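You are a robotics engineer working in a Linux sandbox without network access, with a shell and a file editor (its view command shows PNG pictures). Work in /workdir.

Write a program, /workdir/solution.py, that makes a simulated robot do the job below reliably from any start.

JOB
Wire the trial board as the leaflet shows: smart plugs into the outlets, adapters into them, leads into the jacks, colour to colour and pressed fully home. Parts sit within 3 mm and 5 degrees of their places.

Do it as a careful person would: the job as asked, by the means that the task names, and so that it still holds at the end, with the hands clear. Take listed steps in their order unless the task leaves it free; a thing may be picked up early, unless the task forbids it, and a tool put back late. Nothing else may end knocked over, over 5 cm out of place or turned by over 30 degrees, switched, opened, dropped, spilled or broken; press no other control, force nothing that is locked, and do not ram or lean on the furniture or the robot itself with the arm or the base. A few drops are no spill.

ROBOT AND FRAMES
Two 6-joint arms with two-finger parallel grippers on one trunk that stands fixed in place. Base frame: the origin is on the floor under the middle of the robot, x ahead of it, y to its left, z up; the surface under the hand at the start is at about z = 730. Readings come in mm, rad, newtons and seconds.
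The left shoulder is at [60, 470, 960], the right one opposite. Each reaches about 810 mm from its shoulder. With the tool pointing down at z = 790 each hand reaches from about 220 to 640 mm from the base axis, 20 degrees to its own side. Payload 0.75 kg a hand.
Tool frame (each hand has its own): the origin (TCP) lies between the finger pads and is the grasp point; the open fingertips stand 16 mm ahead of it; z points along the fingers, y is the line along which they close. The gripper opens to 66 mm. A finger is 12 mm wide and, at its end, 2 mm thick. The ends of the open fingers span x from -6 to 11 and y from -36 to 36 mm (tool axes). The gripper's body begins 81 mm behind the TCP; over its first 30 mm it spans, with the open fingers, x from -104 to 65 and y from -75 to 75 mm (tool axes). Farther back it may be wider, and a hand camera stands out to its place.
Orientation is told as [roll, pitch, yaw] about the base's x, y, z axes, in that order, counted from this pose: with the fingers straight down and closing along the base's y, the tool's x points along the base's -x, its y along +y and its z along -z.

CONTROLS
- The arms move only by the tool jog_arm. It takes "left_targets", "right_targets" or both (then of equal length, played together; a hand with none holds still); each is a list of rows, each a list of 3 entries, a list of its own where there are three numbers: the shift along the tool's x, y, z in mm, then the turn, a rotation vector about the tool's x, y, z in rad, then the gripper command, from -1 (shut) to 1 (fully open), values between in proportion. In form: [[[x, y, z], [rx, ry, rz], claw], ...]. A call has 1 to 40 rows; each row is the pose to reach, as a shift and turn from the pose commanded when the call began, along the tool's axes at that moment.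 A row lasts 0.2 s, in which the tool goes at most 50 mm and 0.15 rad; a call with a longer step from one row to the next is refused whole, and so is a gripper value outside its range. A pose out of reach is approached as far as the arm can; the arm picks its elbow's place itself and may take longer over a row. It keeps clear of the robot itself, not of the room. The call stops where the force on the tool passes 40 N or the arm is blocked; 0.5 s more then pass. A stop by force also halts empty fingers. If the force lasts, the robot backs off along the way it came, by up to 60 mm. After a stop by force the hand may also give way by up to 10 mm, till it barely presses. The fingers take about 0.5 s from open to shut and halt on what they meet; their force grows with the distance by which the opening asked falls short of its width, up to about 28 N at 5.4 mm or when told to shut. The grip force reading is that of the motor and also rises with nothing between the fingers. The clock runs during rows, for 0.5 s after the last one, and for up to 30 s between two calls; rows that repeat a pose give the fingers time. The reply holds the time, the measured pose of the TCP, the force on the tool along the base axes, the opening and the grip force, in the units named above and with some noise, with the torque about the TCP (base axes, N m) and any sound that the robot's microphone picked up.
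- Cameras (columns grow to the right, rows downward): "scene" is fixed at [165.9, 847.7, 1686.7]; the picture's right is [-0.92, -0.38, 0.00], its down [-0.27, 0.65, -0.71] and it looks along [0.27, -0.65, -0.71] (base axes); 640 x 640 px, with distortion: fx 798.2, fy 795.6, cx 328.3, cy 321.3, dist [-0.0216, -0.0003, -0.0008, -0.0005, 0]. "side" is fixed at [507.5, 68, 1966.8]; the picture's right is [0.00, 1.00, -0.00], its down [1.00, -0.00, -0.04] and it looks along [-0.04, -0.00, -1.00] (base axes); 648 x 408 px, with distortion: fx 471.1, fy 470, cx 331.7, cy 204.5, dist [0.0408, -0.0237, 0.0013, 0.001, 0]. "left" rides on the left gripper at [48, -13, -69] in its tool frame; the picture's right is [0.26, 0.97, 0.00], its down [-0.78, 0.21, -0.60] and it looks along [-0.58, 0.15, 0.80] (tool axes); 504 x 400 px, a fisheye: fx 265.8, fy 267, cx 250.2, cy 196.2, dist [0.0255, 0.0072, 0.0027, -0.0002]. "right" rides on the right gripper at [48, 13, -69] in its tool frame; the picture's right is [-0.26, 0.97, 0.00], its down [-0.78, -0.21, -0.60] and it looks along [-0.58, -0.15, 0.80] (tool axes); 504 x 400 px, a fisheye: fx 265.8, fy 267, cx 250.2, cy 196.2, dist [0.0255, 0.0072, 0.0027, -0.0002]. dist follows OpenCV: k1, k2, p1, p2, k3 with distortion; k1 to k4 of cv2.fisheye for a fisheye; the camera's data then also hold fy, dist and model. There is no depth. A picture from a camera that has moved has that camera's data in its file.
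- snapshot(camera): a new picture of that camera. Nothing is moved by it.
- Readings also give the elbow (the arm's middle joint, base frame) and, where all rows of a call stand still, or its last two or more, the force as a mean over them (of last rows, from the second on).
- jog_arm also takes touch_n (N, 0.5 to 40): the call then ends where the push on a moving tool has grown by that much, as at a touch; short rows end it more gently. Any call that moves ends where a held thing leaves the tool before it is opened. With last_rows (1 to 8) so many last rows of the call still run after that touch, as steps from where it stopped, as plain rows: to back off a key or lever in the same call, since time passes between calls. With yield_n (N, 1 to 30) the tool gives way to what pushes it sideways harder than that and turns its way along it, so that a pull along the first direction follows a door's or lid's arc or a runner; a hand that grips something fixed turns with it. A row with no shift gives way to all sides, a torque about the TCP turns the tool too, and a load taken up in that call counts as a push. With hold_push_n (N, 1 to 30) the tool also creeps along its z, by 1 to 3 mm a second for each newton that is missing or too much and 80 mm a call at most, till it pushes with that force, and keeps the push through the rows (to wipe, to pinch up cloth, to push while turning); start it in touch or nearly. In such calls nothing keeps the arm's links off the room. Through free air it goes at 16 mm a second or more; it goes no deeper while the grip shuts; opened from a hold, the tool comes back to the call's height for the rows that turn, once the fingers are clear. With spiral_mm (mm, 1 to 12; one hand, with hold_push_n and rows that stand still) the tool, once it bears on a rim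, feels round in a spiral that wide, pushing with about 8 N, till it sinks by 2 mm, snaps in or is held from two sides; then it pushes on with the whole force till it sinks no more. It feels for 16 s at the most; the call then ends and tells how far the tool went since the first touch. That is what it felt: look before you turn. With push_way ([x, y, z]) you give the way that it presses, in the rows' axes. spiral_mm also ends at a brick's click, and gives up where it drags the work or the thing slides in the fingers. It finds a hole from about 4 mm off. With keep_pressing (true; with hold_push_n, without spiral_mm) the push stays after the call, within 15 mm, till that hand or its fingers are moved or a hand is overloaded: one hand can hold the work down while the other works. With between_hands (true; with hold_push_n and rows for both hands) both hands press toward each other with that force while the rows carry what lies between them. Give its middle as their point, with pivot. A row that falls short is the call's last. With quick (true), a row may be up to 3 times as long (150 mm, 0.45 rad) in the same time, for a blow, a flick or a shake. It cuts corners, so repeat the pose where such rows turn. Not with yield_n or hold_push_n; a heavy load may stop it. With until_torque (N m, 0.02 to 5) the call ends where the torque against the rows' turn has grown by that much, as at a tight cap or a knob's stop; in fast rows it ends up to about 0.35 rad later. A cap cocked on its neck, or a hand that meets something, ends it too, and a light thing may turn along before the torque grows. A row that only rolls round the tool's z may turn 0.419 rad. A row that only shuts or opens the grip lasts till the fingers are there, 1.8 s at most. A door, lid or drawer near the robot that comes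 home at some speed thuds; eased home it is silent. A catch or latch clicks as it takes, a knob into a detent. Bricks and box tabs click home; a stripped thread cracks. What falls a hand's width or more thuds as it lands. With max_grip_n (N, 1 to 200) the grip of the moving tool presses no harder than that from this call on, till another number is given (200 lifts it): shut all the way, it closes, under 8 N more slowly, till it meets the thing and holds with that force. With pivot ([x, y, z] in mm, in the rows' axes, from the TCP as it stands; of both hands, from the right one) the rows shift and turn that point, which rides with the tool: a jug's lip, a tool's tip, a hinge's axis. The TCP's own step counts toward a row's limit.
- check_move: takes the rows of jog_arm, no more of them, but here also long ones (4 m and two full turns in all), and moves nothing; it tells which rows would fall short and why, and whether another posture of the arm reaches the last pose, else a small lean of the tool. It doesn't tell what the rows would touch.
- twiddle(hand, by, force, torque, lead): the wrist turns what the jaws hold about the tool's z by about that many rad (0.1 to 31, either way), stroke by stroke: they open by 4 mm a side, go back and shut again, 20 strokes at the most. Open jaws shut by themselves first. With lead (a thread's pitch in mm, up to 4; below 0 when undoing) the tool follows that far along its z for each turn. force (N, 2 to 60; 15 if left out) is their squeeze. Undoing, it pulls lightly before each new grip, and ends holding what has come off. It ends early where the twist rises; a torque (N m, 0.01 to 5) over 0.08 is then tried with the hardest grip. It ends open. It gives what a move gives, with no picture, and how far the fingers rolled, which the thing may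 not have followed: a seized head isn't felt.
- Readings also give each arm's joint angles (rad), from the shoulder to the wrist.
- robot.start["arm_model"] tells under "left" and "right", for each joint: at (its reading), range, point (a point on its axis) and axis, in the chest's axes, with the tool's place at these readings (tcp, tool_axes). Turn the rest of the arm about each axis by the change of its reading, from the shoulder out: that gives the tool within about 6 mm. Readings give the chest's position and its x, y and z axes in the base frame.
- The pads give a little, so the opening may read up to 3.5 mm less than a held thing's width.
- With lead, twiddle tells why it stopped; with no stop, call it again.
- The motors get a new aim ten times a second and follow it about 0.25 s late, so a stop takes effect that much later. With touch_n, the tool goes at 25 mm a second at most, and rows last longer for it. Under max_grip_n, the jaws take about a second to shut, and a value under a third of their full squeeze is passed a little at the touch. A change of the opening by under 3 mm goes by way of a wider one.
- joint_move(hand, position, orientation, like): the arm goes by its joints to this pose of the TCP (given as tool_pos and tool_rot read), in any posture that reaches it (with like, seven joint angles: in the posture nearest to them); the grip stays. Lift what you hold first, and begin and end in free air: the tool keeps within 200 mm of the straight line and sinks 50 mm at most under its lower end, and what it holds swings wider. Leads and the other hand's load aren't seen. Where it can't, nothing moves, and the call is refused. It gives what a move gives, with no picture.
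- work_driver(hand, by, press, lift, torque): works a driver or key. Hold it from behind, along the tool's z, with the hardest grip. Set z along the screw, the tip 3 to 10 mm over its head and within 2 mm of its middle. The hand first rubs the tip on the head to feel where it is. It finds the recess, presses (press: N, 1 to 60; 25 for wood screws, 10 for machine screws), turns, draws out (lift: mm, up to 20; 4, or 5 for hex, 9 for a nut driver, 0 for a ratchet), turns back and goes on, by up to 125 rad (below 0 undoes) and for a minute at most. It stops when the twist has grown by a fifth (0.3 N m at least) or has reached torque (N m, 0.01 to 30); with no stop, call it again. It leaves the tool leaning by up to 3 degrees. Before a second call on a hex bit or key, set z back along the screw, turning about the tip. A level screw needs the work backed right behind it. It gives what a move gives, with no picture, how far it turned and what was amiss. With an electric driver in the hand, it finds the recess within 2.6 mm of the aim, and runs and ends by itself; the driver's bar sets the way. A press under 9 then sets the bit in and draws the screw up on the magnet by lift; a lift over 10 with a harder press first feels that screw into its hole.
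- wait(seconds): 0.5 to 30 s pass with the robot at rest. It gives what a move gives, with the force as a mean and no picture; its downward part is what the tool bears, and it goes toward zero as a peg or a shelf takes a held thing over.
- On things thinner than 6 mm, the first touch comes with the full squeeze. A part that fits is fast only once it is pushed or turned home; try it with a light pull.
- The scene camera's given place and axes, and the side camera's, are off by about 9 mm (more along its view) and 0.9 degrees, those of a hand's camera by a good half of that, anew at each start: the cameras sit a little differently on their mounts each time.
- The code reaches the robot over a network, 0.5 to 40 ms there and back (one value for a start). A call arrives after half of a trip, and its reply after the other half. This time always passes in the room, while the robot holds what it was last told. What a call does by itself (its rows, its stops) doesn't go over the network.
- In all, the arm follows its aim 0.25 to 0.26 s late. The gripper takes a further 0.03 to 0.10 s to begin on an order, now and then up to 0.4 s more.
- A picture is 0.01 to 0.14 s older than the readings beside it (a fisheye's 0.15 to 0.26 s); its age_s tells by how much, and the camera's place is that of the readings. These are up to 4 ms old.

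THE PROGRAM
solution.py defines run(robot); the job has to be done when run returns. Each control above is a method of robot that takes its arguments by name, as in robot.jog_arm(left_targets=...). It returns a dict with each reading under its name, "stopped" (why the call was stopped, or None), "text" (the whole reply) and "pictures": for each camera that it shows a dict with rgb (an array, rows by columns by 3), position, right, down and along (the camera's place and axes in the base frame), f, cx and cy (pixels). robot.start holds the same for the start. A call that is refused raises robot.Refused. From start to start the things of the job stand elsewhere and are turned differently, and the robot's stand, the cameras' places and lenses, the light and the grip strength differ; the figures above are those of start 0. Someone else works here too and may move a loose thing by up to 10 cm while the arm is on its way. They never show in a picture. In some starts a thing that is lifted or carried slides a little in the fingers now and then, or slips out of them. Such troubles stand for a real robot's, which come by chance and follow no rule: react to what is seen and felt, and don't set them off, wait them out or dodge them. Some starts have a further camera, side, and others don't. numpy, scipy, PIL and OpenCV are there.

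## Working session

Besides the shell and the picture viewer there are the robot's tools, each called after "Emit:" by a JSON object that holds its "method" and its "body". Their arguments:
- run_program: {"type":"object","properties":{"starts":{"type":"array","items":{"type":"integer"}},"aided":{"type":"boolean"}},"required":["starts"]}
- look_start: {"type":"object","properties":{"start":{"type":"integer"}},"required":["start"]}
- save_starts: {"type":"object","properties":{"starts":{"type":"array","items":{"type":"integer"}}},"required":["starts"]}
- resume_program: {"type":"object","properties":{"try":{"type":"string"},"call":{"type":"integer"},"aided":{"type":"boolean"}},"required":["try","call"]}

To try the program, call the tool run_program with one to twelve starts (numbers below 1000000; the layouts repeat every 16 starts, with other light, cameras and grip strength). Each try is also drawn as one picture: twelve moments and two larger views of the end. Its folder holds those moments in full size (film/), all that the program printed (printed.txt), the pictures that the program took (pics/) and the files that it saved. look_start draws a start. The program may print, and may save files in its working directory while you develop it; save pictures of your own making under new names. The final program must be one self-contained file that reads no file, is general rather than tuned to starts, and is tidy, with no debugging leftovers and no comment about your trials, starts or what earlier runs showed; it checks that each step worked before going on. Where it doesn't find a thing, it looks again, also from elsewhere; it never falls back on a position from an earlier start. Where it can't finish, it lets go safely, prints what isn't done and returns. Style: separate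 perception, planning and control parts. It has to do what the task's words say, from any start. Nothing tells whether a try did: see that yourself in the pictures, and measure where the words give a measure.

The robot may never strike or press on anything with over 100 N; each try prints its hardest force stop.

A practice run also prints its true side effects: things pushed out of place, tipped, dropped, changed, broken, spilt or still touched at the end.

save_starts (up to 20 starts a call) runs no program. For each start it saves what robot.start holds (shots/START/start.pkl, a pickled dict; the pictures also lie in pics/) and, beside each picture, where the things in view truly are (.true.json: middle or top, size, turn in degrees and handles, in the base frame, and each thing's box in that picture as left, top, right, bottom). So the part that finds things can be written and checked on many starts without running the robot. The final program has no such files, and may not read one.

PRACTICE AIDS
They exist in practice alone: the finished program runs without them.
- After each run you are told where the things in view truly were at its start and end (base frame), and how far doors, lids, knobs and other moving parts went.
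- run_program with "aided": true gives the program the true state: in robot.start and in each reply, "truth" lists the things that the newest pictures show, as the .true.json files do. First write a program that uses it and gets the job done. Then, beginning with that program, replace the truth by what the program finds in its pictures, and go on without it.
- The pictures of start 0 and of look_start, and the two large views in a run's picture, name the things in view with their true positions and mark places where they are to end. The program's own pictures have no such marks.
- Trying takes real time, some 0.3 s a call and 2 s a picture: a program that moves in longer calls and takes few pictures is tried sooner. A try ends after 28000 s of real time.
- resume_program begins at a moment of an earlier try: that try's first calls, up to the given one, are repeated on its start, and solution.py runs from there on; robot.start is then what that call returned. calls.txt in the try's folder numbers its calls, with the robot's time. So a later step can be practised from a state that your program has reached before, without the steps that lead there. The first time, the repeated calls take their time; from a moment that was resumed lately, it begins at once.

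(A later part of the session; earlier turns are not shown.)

```bash
cd /workdir; cat src/g_world.py
```

```text
# =============================================================================
# Perception: the things on the table
# =============================================================================

class Part:
    """One plug: where it was last seen, how well, and how far it has got."""

    def __init__(self, kind, colour):
        self.kind, self.colour = kind, colour
        self.name = "%s %s" % (colour, kind.name)
        self.shape = kind.shapes[colour]
        self.pose = None
        self.merit = self.margin = 0.0
        self.holder = None
        self.held = self.plugged = self.snapped = self.seated = False
        self.located = self.lifted = self.in_the_way = False
        self.lie = np.eye(4)
        self.pushes = 0
        self.stops = []
        self.failed_grasps = []
        self.sight_lines = []
        self.hints = []

    @property
    def sure(self):
        return self.merit >= (12 if self.kind is BARREL_PLUG else 22)

    @property
    def done(self):
        return self.plugged and self.seated and not self.held and (self.snapped or self.pushes > 1)

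    @property
    def standing(self):
        return self.holder is not None and separation(self.holder, self.pose)[0] < 5

    def is_home(self, lie):
        """Flush; or snapped in, no deeper for being pressed again and again, and within what the job allows."""
        near = self.kind.gap(lie) < 2.7 and self.kind.tilt(lie) < 4.5 * DEG
        return self.kind.flush(lie) or (near and self.snapped and self.pushes > 3)

    def lose(self):
        self.plugged = self.snapped = self.seated = self.located = False
        self.merit = self.margin = 0.0
        self.sight_lines, self.hints = [], []

    def socket(self):
        """Its seated pose in the board's axes."""
        if self.kind is BARREL_PLUG:
            return JACKS[self.colour]
        return OUTLETS[self.colour] @ ADAPTER_SEAT if self.kind is ADAPTER else OUTLETS[self.colour]


def flat_doubt(T, sideways, yaw, height=3.0, tilt=2.0):
    """Covariance, in its own axes, of a thing that may have slid and turned on a level face."""
    return carry_spread(spread((sideways, sideways, height), (tilt, tilt, yaw)), pose(None, T[:3, 3]), T)


class Obstacles:
    """The table and the boxes on it."""

    def __init__(self, world, without=None, leads=False):
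        boxes = [(np.eye(4), PLINTH)] + [(world.board, box) for box in BOARD_BOXES]
        for part in world.parts:
            place = world.place_of(part)
            if part.holder is not None:
                boxes.append((part.holder, np.array([part.kind.holder.low, part.kind.holder.high])))
            if part is not without and place is not None:
                boxes.append((place, part.kind.bulk))
                if leads and part.plugged and part.kind is ADAPTER:
                    boxes.append((place, HANGING_LEAD))
        self.boxes = [(inv(T @ shift(*box.mean(0))), (box[1] - box[0]) / 2) for T, box in boxes]

    def clearance(self, poses, points, table=True):
        """For each pose: the least distance of the points that ride with it from any obstacle."""
        places = (points @ np.swapaxes(poses[:, :3, :3], 1, 2) + poses[:, None, :3, 3]).astype(np.float32)
        least = places[..., 2].min(1) - TABLE_Z if table else np.full(len(poses), np.inf)
        for T, half in self.boxes:
            beyond = np.abs(places @ T[:3, :3].T.astype(np.float32) + T[:3, 3].astype(np.float32)) - half.astype(np.float32)
            least = np.minimum(least, np.maximum(np.maximum(beyond[..., 0], beyond[..., 1]), beyond[..., 2]).min(1))
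        return least

    def lower(self, poses, points, way):
        """The poses moved along a way till their points bear on something."""
        poses = poses.copy()
        for _ in range(10):
            poses[:, :3, 3] += (self.clearance(poses, points)[:, None] + 1) * way
        return poses


class World:
    """What is known about the board and the parts, and how a view adds to it."""

    WORKSPACE = np.array([[190, -680], [880, 680]])
    CONVINCED = 1.5  # the most that a pose's margin over its look-alikes counts for

    def __init__(self, start):
        self.calibration = Calibration(start)
        self.parts = [Part(kind, colour) for kind in KINDS for colour in COLOURS]

    @property
    def board(self):
        return self.calibration.board

    def part(self, kind, colour):
        return self.parts[3 * KINDS.index(kind) + COLOURS.index(colour)]

    def undone(self, *kinds):
        return [part for part in self.parts if part.kind in kinds and not part.done]

    def place_of(self, part):
        return None if part.held else self.board @ part.socket() @ part.lie if part.plugged else part.pose

    def bodies(self, without=(), board=True):
        """Shapes and poses of all that is known to be where it was seen."""
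        bodies = [(BOARD, self.board)] if board and self.board is not None else []
        bodies += [(p.shape, self.place_of(p)) for p in self.parts if p not in without and p.merit and not p.held]
        return bodies + [(p.kind.holder, p.holder) for p in self.parts if p.holder is not None and p.merit]

    # ---- things whose place is roughly known ------------------------------------

    def guess_board(self, view):
        grid = np.array([shift(x, y, TABLE_Z) @ turn(EZ, yaw * DEG) for x in range(380, 661, 20)
                         for y in range(-160, 221, 25) for yaw in range(-30, 31, 10)])
        return grid[support(view.photo, view.camera, BOARD, grid)[0].argmax()]

    def fit_board(self, view, plugs=(), extra=(), strained=False):
        """Fits the board, as one piece with these plugs; None where too little of it is seen."""
        solids = [solid.placed(plug.socket() @ plug.lie) for plug in plugs for solid in plug.shape.solids]
        shape = Shape(BOARD.solids + solids, 2.5) if plugs else BOARD
        if self.board is None:
            guess = self.guess_board(view)
            doubt = flat_doubt(guess, 15, 5) + carry_spread(self.calibration.tool_doubt(view.hand, view.angles), view.tool, guess)
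        else:
            guess, doubt = self.board, 2 * self.calibration.board_doubt(view.hand, view.angles)
        if support(view.photo, view.camera, shape, guess[None])[1][0] < 2500:
            return None
        bodies = [(shape, guess), view.fingers, *extra] + self.bodies(plugs, board=False)
        for slack, least in ((strained * spread(2.5, 1), 0.65), (spread(7, 1.5), 0.78)):
            wide = doubt + carry_spread(slack, view.tool, guess)
            fits = [Fit(view.photo, view.camera, bodies, 0, wide)] if np.trace(wide[:3, :3]) < 60 else []
            if not fits or fits[0].quality < 0.85:
                start = coarse_fit(view.photo, view.camera, shape, guess, wide)
                fits.append(Fit(view.photo, view.camera, bodies, 0, wide, start))
            fit = max(fits, key=lambda fit: fit.quality)
            if fit.quality > least and fit.count > 40 and fit.surprise < 40:
                return fit
        return None

    def sight_board(self, view, extra=(), strained=False):
        """Fits the board and, unless the arm is strained, refines the calibration; the parts' places move with the board's."""
        fit, former = self.fit_board(view, (), extra, strained), self.board
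        if fit and not strained:
            self.calibration.add(view.hand, view.angles, view.mount @ fit.view,
                                 np.linalg.inv(fit.information + np.linalg.inv(spread(30, 10))))
            view.place()
            for part in self.parts if former is not None else []:
                part.pose, part.holder = (T if T is None else self.board @ inv(former) @ T for T in (part.pose, part.holder))
        return fit

    def fit_part(self, view, part, guess, doubt, coarse=False, standing=False, reaches=(9, 4, 3)):
        """Fits a part's edges; the fit's support tells whether the colour is right, its merit how telling it is."""
        start = coarse_fit(view.photo, view.camera, part.shape, guess, doubt, 300, 5) if coarse else guess
        others = [view.fingers] + self.bodies([part]) + ([(part.kind.holder, start)] if standing else [])
        fit = Fit(view.photo, view.camera, [(part.shape, guess)] + others, 0, doubt, start, reaches)
        score, size = support(view.photo, view.camera, part.shape, fit.pose[None], part.colour)
        slack = 10 + 0.15 * support(view.photo, view.camera, part.shape, fit.pose[None])[1][0]
        fit.support = (score[0] + 0.4 * slack) / (size[0] + slack)
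        fit.merit = fit.count * (fit.quality - 0.5) * np.clip((fit.support + 0.15) / 0.45, 0, 1)
        fit.rank = fit.merit * fit.quality ** 4 + 1e-3 * fit.quality
        return fit

    def refit(self, view, part, guesses, doubt, standing=False, wary=False, least=0.62):
        """Fits a part near some guesses, looking farther and farther; None where it isn't there."""
        doubt = doubt + (len(guesses) > 1) * spread(0, (10, 0, 0))
        fits = [self.fit_part(view, part, guess, doubt, False, standing) for guess in guesses]
        for scale, enough in ((1, 0.88), (6, 0.72)):
            if max(fit.quality for fit in fits) < enough:
                fits += [self.fit_part(view, part, guess, scale * doubt, True, standing) for guess in guesses]
        best = max(fits, key=lambda fit: fit.rank)
        if wary:
            best = self.weigh_lookalikes(view, part, best, doubt if part.kind.rolls else spread(3, 4))
        plain_to_see = best.support > 0.7 and best.count > 100  # though a sheen may spoil many of its edges
        return best if best.quality > least - 0.1 * plain_to_see and best.merit > 0 and best.count > 12 else None

    def weigh_lookalikes(self, view, part, fit, doubt):
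        """Sums up, view by view, how far a pose is ahead of its look-alikes; gives it up once it is clearly behind."""
        kind = part.kind

        def score(fit):
            return np.log(max(fit.rank, 0.01)) + (not kind.rolls and kind.stable(fit.pose))

        rival = max((self.fit_part(view, part, guess, doubt, not kind.rolls) for guess in kind.lookalikes(fit.pose)), key=score)
        margin = score(fit) - score(rival) + part.margin
        part.margin = 0.0 if kind.rolls else min(abs(margin), self.CONVINCED)
        return fit if margin > -0.22 else rival

    def measure(self, view, part, sideways, yaw):
        """Brings the pose of a lying part up to date."""
        kind, standing = part.kind, part.standing
        guess = part.pose if standing else kind.grounded(part.pose)
        wary = not (standing or kind.rolls)
        fit = self.refit(view, part, kind.rollings(guess), flat_doubt(guess, sideways, yaw), standing, wary)
        if not fit:
            part.lose()
            raise Trouble("the %s is not where it was" % part.name)
        part.pose, part.merit = kind.righted(fit.pose), max(fit.merit, 30)
        if standing:
            part.margin = self.CONVINCED
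            self.move_holder(part, fit.pose)

    def move_holder(self, part, place):
        """Notes where a part stands; if that is far from where it stood, the whole holder has gone along."""
        if part.holder is not None and separation(part.holder, place)[0] > 12:
            motion = shift(*place[:2, 3]) @ turn(EZ, heading(place) - heading(part.holder)) @ shift(*-part.holder[:2, 3])
            for other in self.parts:
                fellow = other.kind is part.kind and other is not part and other.holder is not None
                if fellow and not (other.standing and other.sure):
                    other.pose = motion @ other.pose if other.standing else other.pose
                    other.holder = motion @ other.holder
        part.holder = place

    def measure_grasp(self, view, part, grasp, rolled, settled):
        """The tool's pose in the axes of the part that it holds; a settled grasp is given up only on good grounds."""
        guess = view.tool @ inv(grasp)
        doubt = carry_spread(spread((3, 1, 3), (1.5, 5, 1.5)), view.tool @ shift(*part.kind.pad), guess)
        fit = self.fit_part(view, part, guess, doubt * (0.01 if part.kind.rolls else 0.1)) if settled else None
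        if not fit or fit.quality < 0.85:
            anew = self.refit(view, part, part.kind.rollings(guess) if rolled else [guess], doubt,
                              wary=part.kind.rolls and not settled, least=0.52)
            fit = anew if anew and (not fit or anew.quality > fit.quality + 0.1) else fit
        if not fit or fit.quality < 0.52 or fit.merit <= 0:
            raise Trouble("the %s is not to be seen in the hand" % part.name)
        return inv(part.kind.righted(fit.pose)) @ view.tool

    def measure_socket(self, view, part, extra=(), strained=False):
        """The socket's pose: from the board, from the plugs that hide it, or else from the calibration."""
        fit = self.sight_board(view, extra, strained)
        if not fit or fit.count < 70:
            plugs = [other for other in self.parts if other.done and other is not part]
            fit = self.fit_board(view, plugs, extra, strained) or fit
        return (view.camera @ fit.view if fit else self.board) @ part.socket()

    def lie_in(self, view, part, socket):
        """The pose of a plugged part in its socket, or None where it isn't seen there.

        Seen from behind, a barrel plug that stands out looks like one that sits low; it is sought on the jack's axis.
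        """
        kind = part.kind
        guess = pose(part.lie[:3, :3], -kind.gap(part.lie) * kind.way) if kind.rolls else part.lie
        doubt = spread(0.7 + 2 * np.abs(kind.way), 1.5) + kind.rolls * spread(0, (4, 0, 0))
        fit = self.refit(view, part, kind.rollings(socket @ guess), doubt)
        lie = inv(socket) @ kind.righted(fit.pose) if fit else None
        return lie if fit and kind.entered(lie) else None

    def measure_lie(self, view, part):
        lie = self.lie_in(view, part, self.measure_socket(view, part))
        if lie is None:
            part.lose()
            raise Trouble("the %s is not in its socket" % part.name)
        part.lie, part.seated = lie, part.is_home(lie)
        part.pose = self.place_of(part)

    def doubtful(self, view, parts):
        """Those of the plugged parts that a view does not show to be seated."""
        fit = view and self.sight_board(view)
        lies = [self.lie_in(view, part, view.camera @ fit.view @ part.socket()) if fit else None for part in parts]
        return [part for part, lie in zip(parts, lies) if lie is None or not part.is_home(lie)]

    # ---- things whose place is unknown ------------------------------------------

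    def on_table(self, points):
        """Whether a part could lie at each of the points."""
        def within(places, box):
            return ((places[..., :2] > box[0]) & (places[..., :2] < box[1])).all(-1)

        return within(points, self.WORKSPACE) & ~within(apply(inv(self.board), points), BEHIND_LEAFLET)

    def blobs(self, view, colour):
        """Ray and solid angle of each patch of a colour."""
        mask = (view.photo.evidence()[MATERIALS.index(colour)] > 0.2).astype(np.uint8)
        count, labels = cv2.connectedComponents(cv2.dilate(mask, np.ones((7, 7))))
        found = []
        for label in range(1, count):
            pixels = np.argwhere((labels == label) & (mask > 0))[:, ::-1]
            if len(pixels) >= 20:
                ray = view.camera[:3, :3] @ view.photo.lens.rays(pixels.mean(0))
                if ray[2] < -0.3:
                    found.append((ray, len(pixels) / view.photo.lens.focal[0] ** 2))
        return found

    def guesses(self, view, part, poses, ray, size, hover):
        """Moves the poses so that the part's colour comes on a patch; returns the likely ones, best first.

        They keep their heights or, with 'hover', end that far from whatever lies behind the patch.
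        """
        points, normals, areas, materials = part.shape.skin()
        own = materials == MATERIALS.index(part.colour)
        shown = np.maximum(-(ray @ poses[:, :3, :3]) @ normals[own].T, 0) * areas[own] + 1e-6
        offset = (poses[:, :3, :3] @ (shown @ points[own] / shown.sum(1)[:, None])[..., None])[..., 0]
        height = offset[:, 2] + poses[:, 2, 3] if hover is None else np.full(len(poses), TABLE_Z + 130)
        poses = poses.copy()
        poses[:, :3, 3] = view.camera[:3, 3] + ((height - view.camera[2, 3]) / ray[2])[:, None] * ray - offset
        if hover is not None:
            poses = moved_by(Obstacles(self, part).lower(poses, part.kind.outline, ray), -hover * ray)
        share = size * norm(poses[:, :3, 3] + offset - view.camera[:3, 3]) ** 2 / shown.sum(1)
        poses = poses[self.on_table(poses[:, :3, 3]) & (share > 0.25) & (share < 2.5)]
        score = support(view.photo, view.camera, part.shape, poses)[0] if len(poses) else np.zeros(0)
        return poses[np.argsort(-score)[:(score > 0).sum()]]

    def explain(self, view, part, ray, size, anyhow):
        """Fits of a part to a patch, each with whether it stands in its holder."""
        kind = part.kind
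        families = [(kind.usual_poses, None, 6 if kind.rolls else 3)]
        if anyhow:
            families += [(kind.lying_poses, 0, 7), (kind.leaning_poses, 0, 5)]
            families += [(kind.leaning_poses, hover, 5) for hover in (18, 36) if kind.rolls]
        finds = []
        for poses, hover, count in families:
            tried, standing = [], bool(kind.holder) and hover is None
            for guess in self.guesses(view, part, poses, ray, size, hover)[:300]:
                if len(tried) < count and all(separation(guess, other)[1] > (25 if kind.rolls else 40) * DEG for other in tried):
                    tried.append(guess)
                    tilt = 10 if poses is kind.leaning_poses else 2
                    doubt = flat_doubt(guess, 6, 10, 4, tilt) + kind.rolls * spread(0, (12, 0, 0))
                    finds.append((self.fit_part(view, part, guess, doubt, True, standing, (5, 3, 3)), part, standing))
            if any(fit.quality > 0.9 and fit.merit > 12 for fit, _, _ in finds):
                break
        return finds

    def find_in_socket(self, view, part):
        """Looks whether a lost part sticks in its socket, if only halfway."""
        kind, socket = part.kind, self.board @ part.socket()
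        guess = socket @ shift(*(-0.3 * kind.prong * kind.way))
        if support(view.photo, view.camera, part.shape, guess[None])[1][0] > 300:
            fit = self.refit(view, part, kind.rollings(guess), spread(4, 6), least=0.8)
            if fit and fit.merit > 15 and kind.entered(inv(socket) @ fit.pose):
                part.pose, part.merit, part.plugged = kind.righted(fit.pose), 30.0, True
                part.lie = inv(socket) @ part.pose

    def note_hint(self, part, view, ray, size):
        """Keeps the places of the largest patches that might be a part."""
        distance = (TABLE_Z + 15 - view.camera[2, 3]) / ray[2]
        point, area = view.camera[:3, 3] + distance * ray, size * distance ** 2
        near = [hint for hint in part.hints if norm(hint[1] - point) < 60]
        if self.on_table(point) and all(area > other for other, _ in near):
            far = [hint for hint in part.hints if norm(hint[1] - point) >= 60]
            part.hints = sorted(far + [(area, point)], key=lambda hint: -hint[0])[:3]

    def search(self, view, parts, anyhow=None):
        """Looks all over a view for these parts and keeps the best finds.

        One of them may lie anyhow; for that one, every patch of its colour is noted as a hint.
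        """
        view.photo.hide_colours(view.camera, self.bodies(parts))
        for colour in COLOURS:
            wanted = [part for part in parts if part.colour == colour]
            for ray, size in self.blobs(view, colour) if wanted else []:
                if anyhow in wanted:
                    self.note_hint(anyhow, view, ray, size)
                finds = [find for part in wanted for find in self.explain(view, part, ray, size, part is anyhow)]
                if finds:
                    fit, part, standing = max(finds, key=lambda find: find[0].merit)
                    whole = view.photo.lens.contains(view.photo.lens.project(apply(fit.view, part.kind.outline))).mean()
                    merit = fit.merit * max(whole, 0.5) ** 3
                    if fit.quality < 0.68 or fit.support < 0.15 or merit < 3 or not self.on_table(fit.pose[:3, 3]):
                        continue
                    part.sight_lines.append((view.camera[:3, 3], unit(apply(fit.pose, part.kind.middle) - view.camera[:3, 3])))
                    if merit > part.merit:
                        part.pose, part.merit = part.kind.righted(fit.pose), merit
                        if standing and not part.lifted:
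                            self.move_holder(part, fit.pose)

    def in_the_open(self, part):
        """Whether a part stands in its holder or lies on the bare table, so that one view tells its distance."""
        points = apply(part.pose, part.kind.outline)
        room = Obstacles(self, part).clearance(part.pose[None], part.kind.outline, table=False)[0]
        return part.plugged or part.standing or (room > 20 and np.sort(points[:, 2])[2] < TABLE_Z + 5)

    def triangulate(self, part):
        """Moves a part to where the lines of sight to it meet."""
        middle = apply(part.pose, part.kind.middle)
        normal, pull = 0.005 * np.eye(3), np.zeros(3)
        for origin, ray in part.sight_lines:
            across = np.eye(3) - np.outer(ray, ray)
            if norm(across @ (origin - middle)) < 35:
                normal, pull = normal + across, pull + across @ (origin - middle)
        part.pose = moved_by(part.pose, np.linalg.solve(normal, pull))
```

```bash
cd /workdir; cat src/m_job.py
```

```text
# =============================================================================
# The job
# =============================================================================

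class Job:
    # Where a hand looks from: x, y toward its own side, z, pitch, yaw toward its own side.
    BOARD_VIEWS = ((390, 110, 930, 0, 0), (430, 90, 870, 25, -15))
    TABLE_VIEWS = ((340, 300, 920, 5, 0), (480, 320, 900, 20, 0), (340, 170, 920, 0, -20), (400, 430, 900, 10, 25),
                   (560, 230, 920, 25, -10), (330, 60, 900, -20, 0), (330, 330, 900, -25, 0), (560, 450, 920, 25, 10))
    TRIALS = np.array([(0, 0), (0, 0), (0, -1.3), (0, 1.3), (1.4, 0), (-1.4, 0)])  # aims (mm) across a socket's mouth

    def __init__(self, robot):
        self.world = World(robot.start)
        self.hands = {name: Hand(robot, name, self.world) for name in HANDS}
        self.plans = {}
        self.check_views = {}

    def call(self, name):
        """Hands the table over to one arm."""
        for hand in self.hands.values():
            if hand.name != name:
                hand.park()
        return self.hands[name]

    # ---- finding ----------------------------------------------------------------

    def look_from(self, name, tool):
        """A view from this pose, or None where the hand can't get there."""
        try:
            hand = self.call(name)
            hand.arm.open_to(66)
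            hand.travel(tool, 42.0)
        except Trouble as trouble:
            print(trouble)
            return None
        picture = hand.eye.snapshot()
        if hand.eye.mount_count < 200 and hand.arm.gap > 64.5:
            hand.eye.measure_mount(picture)
        view = View(hand.eye, picture, hand.arm.gap)
        fit = self.world.sight_board(view)
        if fit:
            hand.eye.measure_glare(fit)
        return view

    def lookouts(self, name, places):
        side = self.hands[name].side
        return [(name, looking_pose((x, y * side, z), pitch, yaw * side)) for x, y, z, pitch, yaw in places]

    def survey(self):
        world = self.world
        for hand in self.hands.values():
            hand.arm.rebase()
        for name, kinds in (("left", (ADAPTER, BARREL_PLUG)), ("right", (SMART_PLUG,))):
            for lookout in self.lookouts(name, self.BOARD_VIEWS):
                self.look_from(*lookout)
            for lookout in self.lookouts(name, self.TABLE_VIEWS):
                unsure = [p for p in world.parts if p.kind in kinds and not p.sure]
                view = self.look_from(*lookout) if unsure or world.board is None else None
                if view and world.board is not None:
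                    world.search(view, unsure)
        if world.board is None:
            raise DeadEnd("the board is not to be found")

    def locate(self, part):
        """Searches for a part and its fellows: round its last place, all over the table, and where its colour showed."""
        world = self.world
        fellows = [p for p in world.parts if p.kind is part.kind and not p.plugged]
        last = apply(part.pose, part.kind.middle) if part.pose is not None else np.array([400.0, 0, 0])
        by_socket = norm(last - (world.board @ part.socket())[:3, 3]) < 60
        last[2] = last[2] if by_socket else TABLE_Z + 20
        for fellow in fellows:
            fellow.lose()

        def search(lookouts, done):
            for lookout in lookouts:
                view = None if done() else self.look_from(*lookout)
                if view and by_socket:
                    world.find_in_socket(view, part)
                if view and not part.plugged:
                    world.search(view, fellows, part)

        search(viewpoints(world, last), lambda: part.sure)
        for name in HANDS if last[1] > 0 else HANDS[::-1]:
            search(self.lookouts(name, self.BOARD_VIEWS[:1] + self.TABLE_VIEWS), lambda: part.merit)
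        for _, point in list(part.hints):
            search(viewpoints(world, point)[:2], lambda: part.merit)
        if not part.merit:
            raise DeadEnd("the %s is not to be found" % part.name)
        search(viewpoints(world, apply(part.pose, part.kind.middle)),
               lambda: part.sure and (world.in_the_open(part) or len(part.sight_lines) > 2))
        if not world.in_the_open(part):
            world.triangulate(part)
        for fellow in fellows:
            if fellow is not part and fellow.merit and not world.in_the_open(fellow):
                fellow.lose()
        part.located = True
        self.plans.clear()

    # ---- taking and leaving -----------------------------------------------------

    def pick(self, part, name, grasp, width):
        hand, world = self.call(name), self.world

        def target(back=0.0):
            return part.kind.levelled(part.pose) @ grasp @ shift(z=-back)

        hand.arm.open_to(width + SPARE_OPENING)
        part.pose = world.place_of(part)
        planned = part.pose
        hand.travel(target(APPROACH))
        world.measure(hand.look(), part, 8, 5)
        distance, angle = separation(*map(part.kind.levelled, (planned, part.pose)))
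        if distance > 20 or angle > 15 * DEG:
            raise Trouble("the %s has moved" % part.name)
        part.failed_grasps.append((name, grasp))
        hand.home_in(target(APPROACH), target(25), 2.0, 2)
        world.measure(hand.look(), part, 3, 2)
        hand.glide(target(), 5)
        hand.take(part, width)
        if not hand.gripping:
            hand.let_go()
            raise Trouble("the fingers did not close on the %s" % part.name)
        if not part.plugged:
            hand.slide(28 * EZ, 5)
        self.check_load(hand, settled=False)
        part.failed_grasps.pop()
        part.lifted = True

    def check_load(self, hand, settled=True):
        """Measures how the part lies in the fingers; returns the view."""
        if not hand.gripping:
            raise Trouble("the %s is not in the hand" % hand.load.name)
        view = hand.look()
        hand.grasp = self.world.measure_grasp(view, hand.load, hand.grasp, hand.askew, settled)
        return view

    def put_down(self, hand, station):
        part = hand.load
        hand.travel(moved_by(station, 25 * EZ) @ hand.level_grasp)
        self.check_load(hand)
        hand.glide(station @ hand.level_grasp, 4)
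        hand.let_go()
        part.pose = station
        part.stops.append(station)
        if part.kind.rolls:  # its lead may flick it round
            part.lose()
            self.world.search(hand.look(), [part], part)
        else:
            self.world.measure(hand.look(), part, 5, 5)
            if separation(part.pose, station)[1] > 25 * DEG:
                part.lose()
                raise Trouble("the %s has toppled" % part.name)

    def lay_aside(self, hand):
        """Leaves the held part on the bare table, however it sits in the fingers, or else where it keeps being stopped."""
        part = hand.load
        for _ in range(2):
            try:
                tool = laying_pose(self.world, part, hand.model, hand.tool, hand.outline())
                if hand.tool[2, 3] < 850:
                    hand.draw_back(15)
                hand.travel(moved_by(tool, 30 * EZ))
                hand.glide(tool, 4)
                break
            except Trouble as trouble:
                print(trouble)
        part.lose()
        hand.let_go()

    # ---- plugging in ------------------------------------------------------------

    def sight_socket(self, hand, strained=False):
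        """Looks at the held part and its socket together; returns the socket's pose and the part's pose in it."""
        part, view = hand.load, self.check_load(hand)
        socket = self.world.measure_socket(view, part, [(part.shape, view.tool @ inv(hand.grasp))], strained)
        return socket, inv(socket) @ view.tool @ inv(hand.grasp)

    def enter(self, hand):
        """Gets the prongs into the mouth of the socket, trying round it if need be; returns the socket's pose."""
        part, kind = hand.load, hand.load.kind
        asides = np.insert(self.TRIALS, np.abs(kind.way).argmax(), 0, 1)

        def before(socket, distance, aside=asides[0]):
            return socket @ shift(*(aside - (kind.prong + distance) * kind.way)) @ hand.level_grasp

        hand.travel(before(self.world.board @ part.socket(), 18))
        socket, _ = self.sight_socket(hand)
        way = socket[:3, :3] @ kind.way
        for aside in asides:
            for distance in (5, 3, 3, 3):
                hand.home_in(before(socket, 18, aside), before(socket, distance, aside), 0.8, 3)
                socket, lie = self.sight_socket(hand)
                miss, distance = kind.tip(lie)
                if norm(miss - aside) < 0.75 and 1 < distance < 6:
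                    break
            hand.slide((distance + 6.5) * way, 2)
            lie = self.sight_socket(hand, True)[1]
            if not kind.entered(lie):
                hand.press(hand.aim, way, kind.forces[0])
                lie = self.sight_socket(hand, True)[1]
            if kind.entered(lie):
                part.plugged, part.lie = True, lie
                return socket
            hand.glide(before(socket, 18), 5)
            self.check_load(hand, settled=False)
        part.failed_grasps.append((hand.name, hand.level_grasp))
        raise DeadEnd("the %s does not enter its socket" % part.name)

    def press_home(self, hand, socket, snaps):
        """Pushes harder and harder, against the part's lean, till it has snapped in and lies flush or sticks askew.

        Each time that a part is pressed anew, it gets at least one push more than the time before.
        """
        part, kind, grasp = hand.load, hand.load.kind, hand.level_grasp
        way, lean, boost = socket[:3, :3] @ kind.way, np.zeros(3), 0.0
        part.pushes += 1
        try:
            for count, force in enumerate(kind.forces):
                former_gap, snapped = kind.gap(part.lie), part.snapped or hand.arm.snaps > snaps
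                miss = kind.tip(part.lie)[0]
                push = unit(kind.way - miss / 4 * (norm(miss) > 1.5)) if kind.rolls else rot_exp(-4 * lean) @ kind.way
                hand.press(socket @ pose(rot_exp(lean)) @ grasp, socket[:3, :3] @ push, force + boost)
                part.lie = self.sight_socket(hand, True)[1]
                gap, tilt = kind.gap(part.lie), rot_log(kind.levelled(part.lie)[:3, :3])
                tight = (snapped or hand.arm.snaps > snaps) and gap < kind.tight_gap
                stuck = former_gap - gap < 0.25 and (snapped and kind.flush(part.lie) or count > 2 and norm(tilt) > 2 * DEG)
                if (tight or stuck) and count + 1 >= part.pushes:
                    break
                lean = np.clip(lean - 0.7 * tilt, -3 * DEG, 3 * DEG)
                if not kind.rolls:
                    boost = np.clip(boost + 0.7 * (force + 2 - hand.arm.force[2]), -5, 10)
            hand.press(socket @ part.lie @ hand.grasp, way, 0)
        finally:
            part.snapped |= hand.arm.snaps > snaps

    def check_seat(self, hand, part):
        self.check_views[part] = hand.name, hand.tool
        self.world.measure_lie(hand.look(), part)

    def insert(self, hand):
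        part, snaps = hand.load, hand.arm.snaps
        socket = self.sight_socket(hand)[0] if part.plugged else self.enter(hand)
        self.press_home(hand, socket, snaps)
        hand.let_go()
        self.check_seat(hand, part)

    # ---- the whole --------------------------------------------------------------

    def plan(self, part, *questions):
        """Puts each question to the plain plan, then to the one that may turn the part any way, till there is an answer."""
        for question in questions:
            for anyhow in (False, True):
                if (part, anyhow) not in self.plans:
                    self.plans[part, anyhow] = GraspPlan(self.world, part, anyhow)
                try:
                    return question(self.plans[part, anyhow])
                except Trouble as trouble:
                    refusal = trouble
        raise refusal

    def holder_of(self, part):
        return next((hand for hand in self.hands.values() if hand.load is part), None)

    def carry(self, hand):
        """Takes the held part to its socket, or to a place where it can be gripped anew."""
        part, station = hand.load, None
        if not part.plugged:
            must_stop = part.in_the_way or (hand.overfull and len(part.stops) < 5)
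            station = self.plan(part, lambda plan: plan.next_stop(hand.name, hand.level_grasp, hand.width, must_stop))
        if part.kind is ADAPTER and not part.plugged:
            for tool in lead_detour(self.world, part, hand.tool)[:None if station is None else -1]:
                hand.travel(within_reach(hand.model.linkage, tool))
        if station is None:
            self.insert(hand)
        else:
            self.put_down(hand, station)

    def advance(self, part):
        """Takes a part one step toward its socket."""
        hand, place = self.holder_of(part), self.world.place_of(part)
        if hand:
            self.carry(hand)
        elif not (part.sure or part.located):
            self.locate(part)
        else:
            try:
                choice = self.plan(part, lambda plan: plan.pick(place), lambda plan: plan.snatch(place))
            except Trouble:
                part.lose()
                raise DeadEnd("there is no way to grasp the " + part.name)
            self.pick(part, *choice)

    def recover(self, part, trouble, again):
        """Brings the hands into a known state after a step has gone wrong, maybe not for the first time."""
        hand, blocked = self.holder_of(part), isinstance(trouble, Blocked)
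        if hand and part.plugged:
            if not blocked:
                hand.press(hand.tool, self.world.board[:3, :3] @ part.kind.way, 0)
            hand.let_go()
            self.check_seat(hand, part)
        elif hand:
            hand.arm.grip(0)
            if not hand.gripping:
                part.lose()
                hand.let_go()
            elif again or not blocked:
                self.lay_aside(hand)
        else:
            if (blocked or again) and not part.plugged:
                part.lose()
            for hand in self.hands.values():
                if blocked and hand.tool[2, 3] < 880:
                    hand.draw_back(30)

    def pursue(self, part, reached, steps):
        """Goes on with a part, getting over what goes wrong, till the aim is reached or out of reach."""
        dead_ends = failures = part.pushes = 0
        part.stops = []
        self.plans.clear()
        for _ in range(steps):
            if reached() or dead_ends > 3 or part.pushes > 4:
                break
            try:
                self.advance(part)
                failures = 0
            except Trouble as trouble:
                print(trouble)
                failures += 1
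                dead_ends += isinstance(trouble, DeadEnd) or failures > 3
                try:
                    self.recover(part, trouble, failures > 1)
                except Trouble as further:
                    print(further)

    def install(self, part):
        self.pursue(part, lambda: part.done, 36)
        self.free_hands()

    def clear_away(self, barrel):
        """Lays an adapter's barrel plug in its lane before the next lead can come to lie on it."""
        def laid():
            stops = len(barrel.stops)
            return not barrel.held and (stops > 1 or stops and off_lane(self.world, barrel, barrel.pose) < 60)

        barrel.lose()
        barrel.in_the_way = True
        self.pursue(barrel, laid, 16)
        barrel.in_the_way = False
        self.free_hands()

    def inspect(self):
        """Looks over the wired board, and closely at what seems amiss; an adapter's seat tells its smart plug's too."""
        world = self.world
        for kind in (BARREL_PLUG, ADAPTER):
            parts = [part for part in world.parts if part.kind is kind]
            middle = np.mean([apply(world.place_of(part), kind.middle) for part in parts], 0)
            tool = looking_pose(middle, 25) @ shift(z=-90)
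            name = min(HANDS, key=lambda name: posture_cost(self.hands[name].model, tool))
            for part in world.doubtful(self.look_from(name, tool), parts):
                if part in self.check_views and world.doubtful(self.look_from(*self.check_views[part]), [part]):
                    part.seated = False

    def work(self):
        world = self.world
        for _ in range(3):
            for kind in KINDS:
                for part in world.undone(kind) * 2:
                    barrel = world.part(BARREL_PLUG, part.colour)
                    if not part.done:
                        self.install(part)
                        if kind is ADAPTER and part.done and world.undone(kind) and not barrel.plugged:
                            self.clear_away(barrel)
                if world.undone(kind):
                    return
            self.inspect()
            if not world.undone(*KINDS):
                return

    def free_hands(self):
        for hand in self.hands.values():
            if hand.load:
                hand.let_go() if hand.load.plugged else self.lay_aside(hand)

    def leave(self):
        """Empties the hands and takes them away."""
        for step in [self.free_hands] + [hand.park for hand in self.hands.values()]:
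            try:
                step()
            except Trouble as trouble:
                print(trouble)


def run(robot):
    job = Job(robot)
    try:
        job.survey()
        job.work()
    except (Trouble, robot.Refused, np.linalg.LinAlgError) as trouble:
        print(trouble)
    job.leave()
    undone = [part.name for part in job.world.undone(*KINDS)]
    print("Not done: " + ", ".join(undone) if undone else "Done: all nine plugs are seated.")
```

```bash
cd /workdir; cat src/a_geometry.py src/b_shapes.py src/f_eyes.py; cat dev/bench.py dev/mkb.py dev/resume.sh dev/drop.sh
```

```text
"""Wires the trial board: smart plugs into the outlets, adapters into them, barrel plugs into the jacks.

Perception fits models of the board and the plugs to the hand cameras' pictures and calibrates the arms on the board.
Planning chooses the hand, the grasp, any stops on the table for a new grip, and the paths.
Control drives the soft joints, and the job ties the steps together, checking each and recovering from mishaps.
"""

from functools import lru_cache

import numpy as np
import cv2
from scipy.spatial import ConvexHull
from scipy.spatial.transform import Rotation

# =============================================================================
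# Geometry (mm, rad; poses are 4x4 matrices)
# =============================================================================

DEG = np.pi / 180
EX, EY, EZ = np.eye(3)
TOOL_DOWN = np.diag([-1.0, 1.0, -1.0])


def pose(rot=None, pos=(0, 0, 0)):
    T = np.eye(4)
    if rot is not None:
        T[:3, :3] = rot
    T[:3, 3] = pos
    return T


def shift(x=0.0, y=0.0, z=0.0):
    return pose(None, (x, y, z))


def rot_exp(vector):
    return cv2.Rodrigues(np.asarray(vector, float))[0]


def rot_log(rot):
    return Rotation.from_matrix(rot).as_rotvec()


def turn(axis, angle):
    return pose(rot_exp(axis * angle))


def inv(T):
    """Inverse of a pose, or of each of many."""
    out = np.array(T, float)
    out[..., :3, :3] = np.swapaxes(T[..., :3, :3], -1, -2)
    out[..., :3, 3] = -(out[..., :3, :3] @ T[..., :3, 3:])[..., 0]
    return out


def apply(T, points):
    return np.asarray(points, float) @ T[:3, :3].T + T[:3, 3]


def moved_by(poses, step):
    """The poses shifted by a step along the base axes."""
    out = np.array(poses)
    out[..., :3, 3] += step
    return out


def twist_pose(twist):
    """Pose from [shift, rotation vector]."""
    return pose(rot_exp(twist[3:]), twist[:3])


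def pose_twist(T):
    return np.r_[T[:3, 3], rot_log(T[:3, :3])]


def heading(T):
    return np.arctan2(T[..., 1, 0], T[..., 0, 0])


def wrap(angle):
    return (angle + np.pi) % (2 * np.pi) - np.pi


def norm(v):
    return np.linalg.norm(v, axis=-1)


def dot(a, b):
    return (a * b).sum(-1)


def unit(v):
    return v / np.maximum(norm(v), 1e-12)[..., None]


def blend(A, B, share):
    """Pose that lies the given share of the way from A to B."""
    return A @ twist_pose(share * pose_twist(inv(A) @ B))


def separation(A, B):
    """Distance and angle between two poses."""
    twist = pose_twist(inv(A) @ B)
    return norm(twist[:3]), norm(twist[3:])


class Lens:
    """Maps points in a camera's own axes to pixels and back."""

    def __init__(self, picture):
        self.focal = np.array([picture["f"], picture.get("fy", picture["f"])], float)
        self.centre = np.array([picture["cx"], picture["cy"]], float)
        self.dist = np.asarray(picture.get("dist", np.zeros(5)), float)
        self.fisheye = picture.get("model") == "fisheye"
        self.height, self.width = picture["rgb"].shape[:2]

    def project(self, points):
        x, y, z = points[..., 0], points[..., 1], points[..., 2]
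        k = self.dist
        if self.fisheye:
            r = np.maximum(np.hypot(x, y), 1e-9)
            angle = np.arctan2(r, z)
            a2 = np.minimum(angle * angle, 2.5)
            gain = angle * (1 + a2 * (k[0] + a2 * (k[1] + a2 * (k[2] + a2 * k[3])))) / r
            u, v = x * gain, y * gain
        else:
            z = np.maximum(z, 1e-3)
            x, y = x / z, y / z
            r2 = np.minimum(x * x + y * y, 1.5)
            gain = 1 + r2 * (k[0] + r2 * (k[1] + r2 * k[4]))
            u = x * gain + 2 * k[2] * x * y + k[3] * (r2 + 2 * x * x)
            v = y * gain + 2 * k[3] * x * y + k[2] * (r2 + 2 * y * y)
        return np.stack([u, v], -1) * self.focal + self.centre

    def rays(self, pixels):
        goal = (np.asarray(pixels, float) - self.centre) / self.focal
        guess = goal.copy()
        for _ in range(8):
            r = np.maximum(norm(guess), 1e-9)[..., None]
            if self.fisheye:
                ray = np.concatenate([guess / r * np.sin(r), np.cos(r)], -1)
            else:
                ray = np.concatenate([guess, np.ones_like(r)], -1)
            guess = guess + goal - (self.project(ray) - self.centre) / self.focal
        return unit(ray)

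    def coarse_rays(self):
        """Rays through every fourth pixel."""
        u, v = np.meshgrid(np.arange(1.5, self.width, 4), np.arange(1.5, self.height, 4))
        return self.rays(np.stack([u, v], -1))

    def contains(self, pixels, margin=0):
        u, v = pixels[..., 0], pixels[..., 1]
        return (u >= margin) & (u <= self.width - 1 - margin) & (v >= margin) & (v <= self.height - 1 - margin)


def told_camera_pose(picture):
    axes = np.column_stack([picture["right"], picture["down"], picture["along"]])
    return pose(Rotation.from_matrix(axes).as_matrix(), picture["position"])


def read_tool_pose(reply, hand):
    rot = Rotation.from_euler("xyz", reply[hand + "_tool_rot"]).as_matrix()
    return pose(rot @ TOOL_DOWN, reply[hand + "_tool_pos"])


class Trouble(Exception):
    """A step did not work out; the caller decides whether to try again."""


class Blocked(Trouble):
    """The robot stopped a move."""


class DeadEnd(Trouble):
    """All the usual ways of doing a step were tried in vain."""


# =============================================================================
# Shapes: every thing is a set of convex solids with a material each
# =============================================================================

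COLOURS = ("blue", "red", "green")

# Colour of a face that is turned upward, as a multiple of the table's grey.
LOOKS = {
    "table": (0.88, 0.88, 0.88), "white": (1.39, 1.37, 1.33), "grey": (1.1, 1.1, 1.12),
    "slate": (0.5, 0.5, 0.52), "black": (0.26, 0.25, 0.25), "hole": (0.25, 0.25, 0.25),
    "finger": (0.3, 0.3, 0.3), "metal": (0.9, 0.9, 0.9), "wood": (1.16, 1.01, 0.8),
    "brown": (0.55, 0.43, 0.34), "red": (1.1, 0.33, 0.3), "green": (0.42, 0.78, 0.42),
    "blue": (0.38, 0.56, 0.96), "button": (1.05, 1.08, 1.12),
}
MATERIALS = list(LOOKS)
LOOK_TABLE = np.array([LOOKS[m] for m in MATERIALS])
# Materials that can be told from the table by a single pixel.
TELLING = COLOURS + ("white", "black", "hole", "wood", "brown")


class Solid:
    """Convex hull of some corners; 'lines' are the edges worth matching in a picture."""

    def __init__(self, corners, material, lines=()):
        self.corners = np.asarray(corners, float)
        self.material = MATERIALS.index(material)
        self.lines = list(lines)
        planes = ConvexHull(self.corners).equations
        self.planes = planes[np.sort(np.unique(np.round(planes, 4) + 0.0, axis=0, return_index=True)[1])]

    def placed(self, T):
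        return Solid(apply(T, self.corners), MATERIALS[self.material], [apply(T, np.array(line)) for line in self.lines])


def loft(first, second, material, rims=(0, 1), sides=True):
    """Solid between two outlines of equally many points."""
    lines = list(zip(first, second)) if sides else []
    for rim in rims:
        outline = (first, second)[rim]
        lines += list(zip(outline, np.roll(outline, 1, 0)))
    return Solid(np.r_[first, second], material, lines)


def rectangle(xs, ys, z, radius=0.0):
    points = []
    for k, (x, y) in enumerate(((xs[1] - radius, ys[1] - radius), (xs[0] + radius, ys[1] - radius),
                                (xs[0] + radius, ys[0] + radius), (xs[1] - radius, ys[0] + radius))):
        for angle in (k + np.linspace(0, 1, 4 if radius else 1)) * np.pi / 2:
            points.append((x + radius * np.cos(angle), y + radius * np.sin(angle), z))
    return np.array(points)


def circle(x, y, z, radius, count=10):
    """Outline of a circle that stands square to the x axis."""
    angles = np.arange(count) * 2 * np.pi / count
    return np.column_stack([np.full(count, x), y + radius * np.cos(angles), z + radius * np.sin(angles)])


def span(middle, half):
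    return middle - half, middle + half


def block(xs, ys, zs, material, radius=0.0, rims=(0, 1), sides=True):
    return loft(rectangle(xs, ys, zs[0], radius), rectangle(xs, ys, zs[1], radius), material, rims, sides)


def decal(xs, ys, z, material, radius=0.0):
    return loft(rectangle(xs, ys, z - 0.1, radius), rectangle(xs, ys, z + 0.05, radius), material, (1,), False)


class Shape:
    """A rigid thing: casts rays and offers sample points along its edges."""

    def __init__(self, solids, spacing=2.0):
        self.solids = solids
        self.planes = np.concatenate([s.planes for s in solids]).astype(np.float32)
        counts = [len(s.planes) for s in solids]
        self.first_plane = np.r_[0, np.cumsum(counts)[:-1]]
        self.plane_owner = np.repeat(np.arange(len(solids)), counts)
        self.materials = np.array([s.material for s in solids])
        self.corners = np.concatenate([s.corners for s in solids])
        self.low, self.high = self.corners.min(0), self.corners.max(0)
        self.middle = (self.low + self.high) / 2
        self.radius = norm(self.corners - self.middle).max()
        points, steps, owners = [np.zeros((0, 3))], [np.zeros((0, 3))], []
        for index, solid in enumerate(solids):
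            for start, end in solid.lines:
                start, end = np.asarray(start, float), np.asarray(end, float)
                count = max(1, int(round(norm(end - start) / spacing)))
                points.append(start + (np.arange(count)[:, None] + 0.5) / count * (end - start))
                steps.append(np.tile((end - start) / count, (count, 1)))
                owners += [index] * count
        self.edge_points, self.edge_steps = np.concatenate(points), np.concatenate(steps)
        self.edge_owner = np.array(owners, int)
        self._skin = None

    def skin(self):
        """Sample points on the outer faces: places, normals, areas and materials."""
        if self._skin is None:
            random = np.random.default_rng(1)
            parts = []
            for solid in self.solids:
                if MATERIALS[solid.material] not in TELLING:
                    continue
                hull = ConvexHull(solid.corners)
                triangles = solid.corners[hull.simplices]
                areas = norm(np.cross(triangles[:, 1] - triangles[:, 0], triangles[:, 2] - triangles[:, 0]))
                count = int(np.clip(hull.area ** 0.5 * 1.2, 8, 110))
                chosen = np.searchsorted(np.cumsum(areas) / areas.sum(), (np.arange(count) + 0.5) / count)
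                places = (random.dirichlet((1, 1, 1), count)[:, :, None] * triangles[chosen]).sum(1)
                normals = hull.equations[chosen, :3]
                bare = self.clearance(places + 0.02 * normals) > 0
                parts.append((places[bare], normals[bare], np.full(bare.sum(), hull.area / count),
                              np.full(bare.sum(), solid.material)))
            self._skin = [np.concatenate(column) for column in zip(*parts)]
        return self._skin

    def cast(self, origin, rays):
        """For each ray: distance (inf for a miss), the solid that it meets and the normal there."""
        depth = np.full(len(rays), np.inf)
        solid = np.zeros(len(rays), int)
        normal = np.zeros((len(rays), 3))
        to_middle = self.middle - origin
        near = np.flatnonzero(to_middle @ to_middle - np.maximum(rays @ to_middle, 0) ** 2 < self.radius ** 2)
        if len(near):
            slope = self.planes[:, :3] @ rays[near].T.astype(np.float32)
            slope[np.abs(slope) < 1e-9] = 1e-9
            at = -(self.planes[:, :3] @ origin.astype(np.float32) + self.planes[:, 3])[:, None] / slope
            entries = np.where(slope < 0, at, -np.inf)
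            enter = np.maximum.reduceat(entries, self.first_plane)
            leave = np.minimum.reduceat(np.where(slope > 0, at, np.inf), self.first_plane)
            enter[(enter > leave) | (enter <= 0)] = np.inf
            solid[near] = first = enter.argmin(0)
            depth[near] = enter.min(0)
            entries[self.plane_owner[:, None] != first] = -np.inf
            normal[near] = self.planes[entries.argmax(0), :3]
        return depth, solid, normal

    def clearance(self, points):
        """Lower bound of each point's distance from the shape; below zero inside it."""
        heights = self.planes[:, :3] @ points.T.astype(np.float32) + self.planes[:, 3:]
        return np.maximum.reduceat(heights, self.first_plane).min(0)


class View:
    """A hand camera's picture, with the poses of the camera and of the fingers that stand in it."""

    def __init__(self, eye, picture, gap):
        self.hand = eye.hand
        self.photo = Photo(picture, eye.glare)
        self.angles = eye.model.linkage.solve(told_camera_pose(picture) @ inv(eye.told_mount))
        self.model, self.mount = eye.model, eye.mount
        self.finger_shape = fingers_shape(int(round(np.clip(gap, 0, 66))))
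        self.place()
        self.photo.hide(self.camera, [self.fingers])

    def place(self):
        """Works the poses out from the arm's model as it is now."""
        self.tool = self.model.tool(self.angles)
        self.camera = self.tool @ self.mount
        self.fingers = (self.finger_shape, self.tool)


class Eye:
    """A hand camera. Its place on the hand is measured from where it sees the open fingers."""

    def __init__(self, robot, hand, model):
        self.robot, self.hand, self.model = robot, hand, model
        self.told_mount = inv(read_tool_pose(robot.start, hand)) @ told_camera_pose(robot.start["pictures"][hand])
        self.mount, self.mount_count = self.told_mount, 0.0
        self.glare, self.glare_weight = USUAL_GLARE, 25.0

    def snapshot(self):
        return self.robot.snapshot(camera=self.hand)["pictures"][self.hand]

    def look(self, gap):
        return View(self, self.snapshot(), gap)

    def measure_mount(self, picture):
        guess = inv(self.told_mount)
        fit = Fit(Photo(picture, self.glare), np.eye(4), [(fingers_shape(66), guess)], 0,
                  carry_spread(spread(5, 0.6), np.eye(4), guess), reaches=(30, 15, 6, 3))
        if fit.quality > 0.6:
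            count = fit.count * fit.quality ** 8
            self.mount_count += count
            self.mount = blend(self.mount, inv(fit.pose), count / self.mount_count)

    def measure_glare(self, fit):
        glare, weight = fit.glare()
        self.glare_weight += weight
        self.glare += (np.clip(glare, -0.2, 1.2) - self.glare) * weight / self.glare_weight


# collects (picture, note, gap, board note, call) from runs
exec(open('/workdir/dev/lib.py').read())
def shots(run):
    L=pickle.load(open(run+'/log.pkl','rb'));n=0;gap={h:66 for h in HANDS};out={}
    for e in L['log']:
        if e['name']!='note':
            n+=1
            for h in HANDS: gap[h]=e.get('reply',{}).get(h+'_finger_gap',gap[h])
            if e['name']=='snapshot': h=e['kw']['camera'];out[n]=dict(pic=e['reply']['pictures'][h],gap=gap[h],hand=h,n=n,run=run,notes=[],board=None)
        elif n in out and 'fit' in e:
            if e['fit']=='board': out[n]['board']=e['view']
            else: out[n]['notes'].append(e)
    return out
class V:
    def __init__(s,S,e):
        s.photo=Photo(S['pic'],e['glare']);s.camera=e['camera'];s.tool=e['tool'];s.mount=e['mount'];s.hand=S['hand']
        s.fingers=(fingers_shape(int(round(np.clip(S['gap'],0,66)))),s.tool);s.photo.hide(s.camera,[s.fingers])
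def world_for(S,e):
    W=World.__new__(World);W.parts=[Part(k,c) for k in KINDS for c in COLOURS]
    class C: board=None
    W.calibration=C()
    for nm,T in e['others']:
        if nm=='board': C.board=T
        elif nm[1]!='holder': p=W.part(KINDS[nm[0]],nm[1]);p.pose=T;p.merit=30.
    part=[p for p in W.parts if p.name==e['fit']][0];part.held=e['held'];part.merit=30.
    return W,part
# pickles a sample of logged fits: /tmp/bench.pkl
exec(open('dev/bench.py').read())
rng=np.random.default_rng(0);out=[]
for run in sorted(glob.glob('runs/019_*')+glob.glob('runs/020_*')+glob.glob('runs/021_*')+glob.glob('runs/029_*')):
    if not os.path.exists(run+'/log.pkl'): continue
    S=shots(run)
    for n,s in S.items():
        for e in s['notes'][:1]:
            if 'others' not in e: continue
            ad='adapter' in e['fit'];T=e['camera']@e['view']
            low=e['q']<0.85 and not e['held']
            p=(1 if low and e['q']>.5 and '241' not in run else .35 if '241' in run and n>260 else .06) if ad else .025
            if rng.random()<p: out.append(({k:v for k,v in s.items() if k!='notes'},{k:v for k,v in e.items() if k!='dots'}))
pickle.dump(out,open('/tmp/bench.pkl','wb'));print(len(out),sum('adapter' in e['fit'] for s,e in out))
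L=[(s,e) for s,e in out if 'adapter' in e['fit'] and e['q']<.85 and not e['held'] and '241' not in s['run']];print(len(L))
I=[]
for s,e in L[::max(1,len(L)//60)][:60]:
    c=Lens(s['pic']).project(apply(e['view'],ADAPTER.middle));x,y=np.clip(c,(80,80),(424,320)).astype(int)
    im=cv2.cvtColor(np.ascontiguousarray(s['pic']['rgb'][y-80:y+80,x-80:x+80]),cv2.COLOR_RGB2BGR);cv2.putText(im,f"{s['run'][-3:]}:{s['n']} {e['q']:.2f}",(2,12),0,.42,(0,255,255),1);I.append(im)
cv2.imwrite('v/a.png',stack([stack(I[i:i+10],1) for i in range(0,len(I),10)]))
#!/bin/bash
# dev/resume.sh ckpt.pkl [python lines to run on J before work] : builds solution.py that goes on from a checkpoint
cd /workdir; python3 - "$1" "$2" > /tmp/res.py <<'P'
import sys,base64,zlib
print("CKPT=",repr(base64.b85encode(zlib.compress(open(sys.argv[1],'rb').read()))))
print('''def run(robot):
    import base64,zlib
    robot=Recorder(robot);_hooks(robot);J=from_state(robot,_pickle.loads(zlib.decompress(base64.b85decode(CKPT))))
    for p in J.world.parts: p.pushes=p.pushes or 2*p.plugged
    try:
        %s
        J.work()
    except Trouble as e: log('TROUBLE',e)
    finally: robot.save()'''%(sys.argv[2] or 'pass'))
P
dev/mk.sh dev/rec.py dev/state.py dev/hooks.py /tmp/res.py
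#!/bin/bash
# dev/drop.sh nS nA nB budget
cd /workdir; printf "\nDROPS=((SMART_PLUG,$1),(ADAPTER,$2),(BARREL_PLUG,$3));BUDGET=$4\n" > /tmp/cfg.py; dev/mk.sh dev/rec.py dev/state.py dev/hooks.py /tmp/cfg.py dev/drops.py
```

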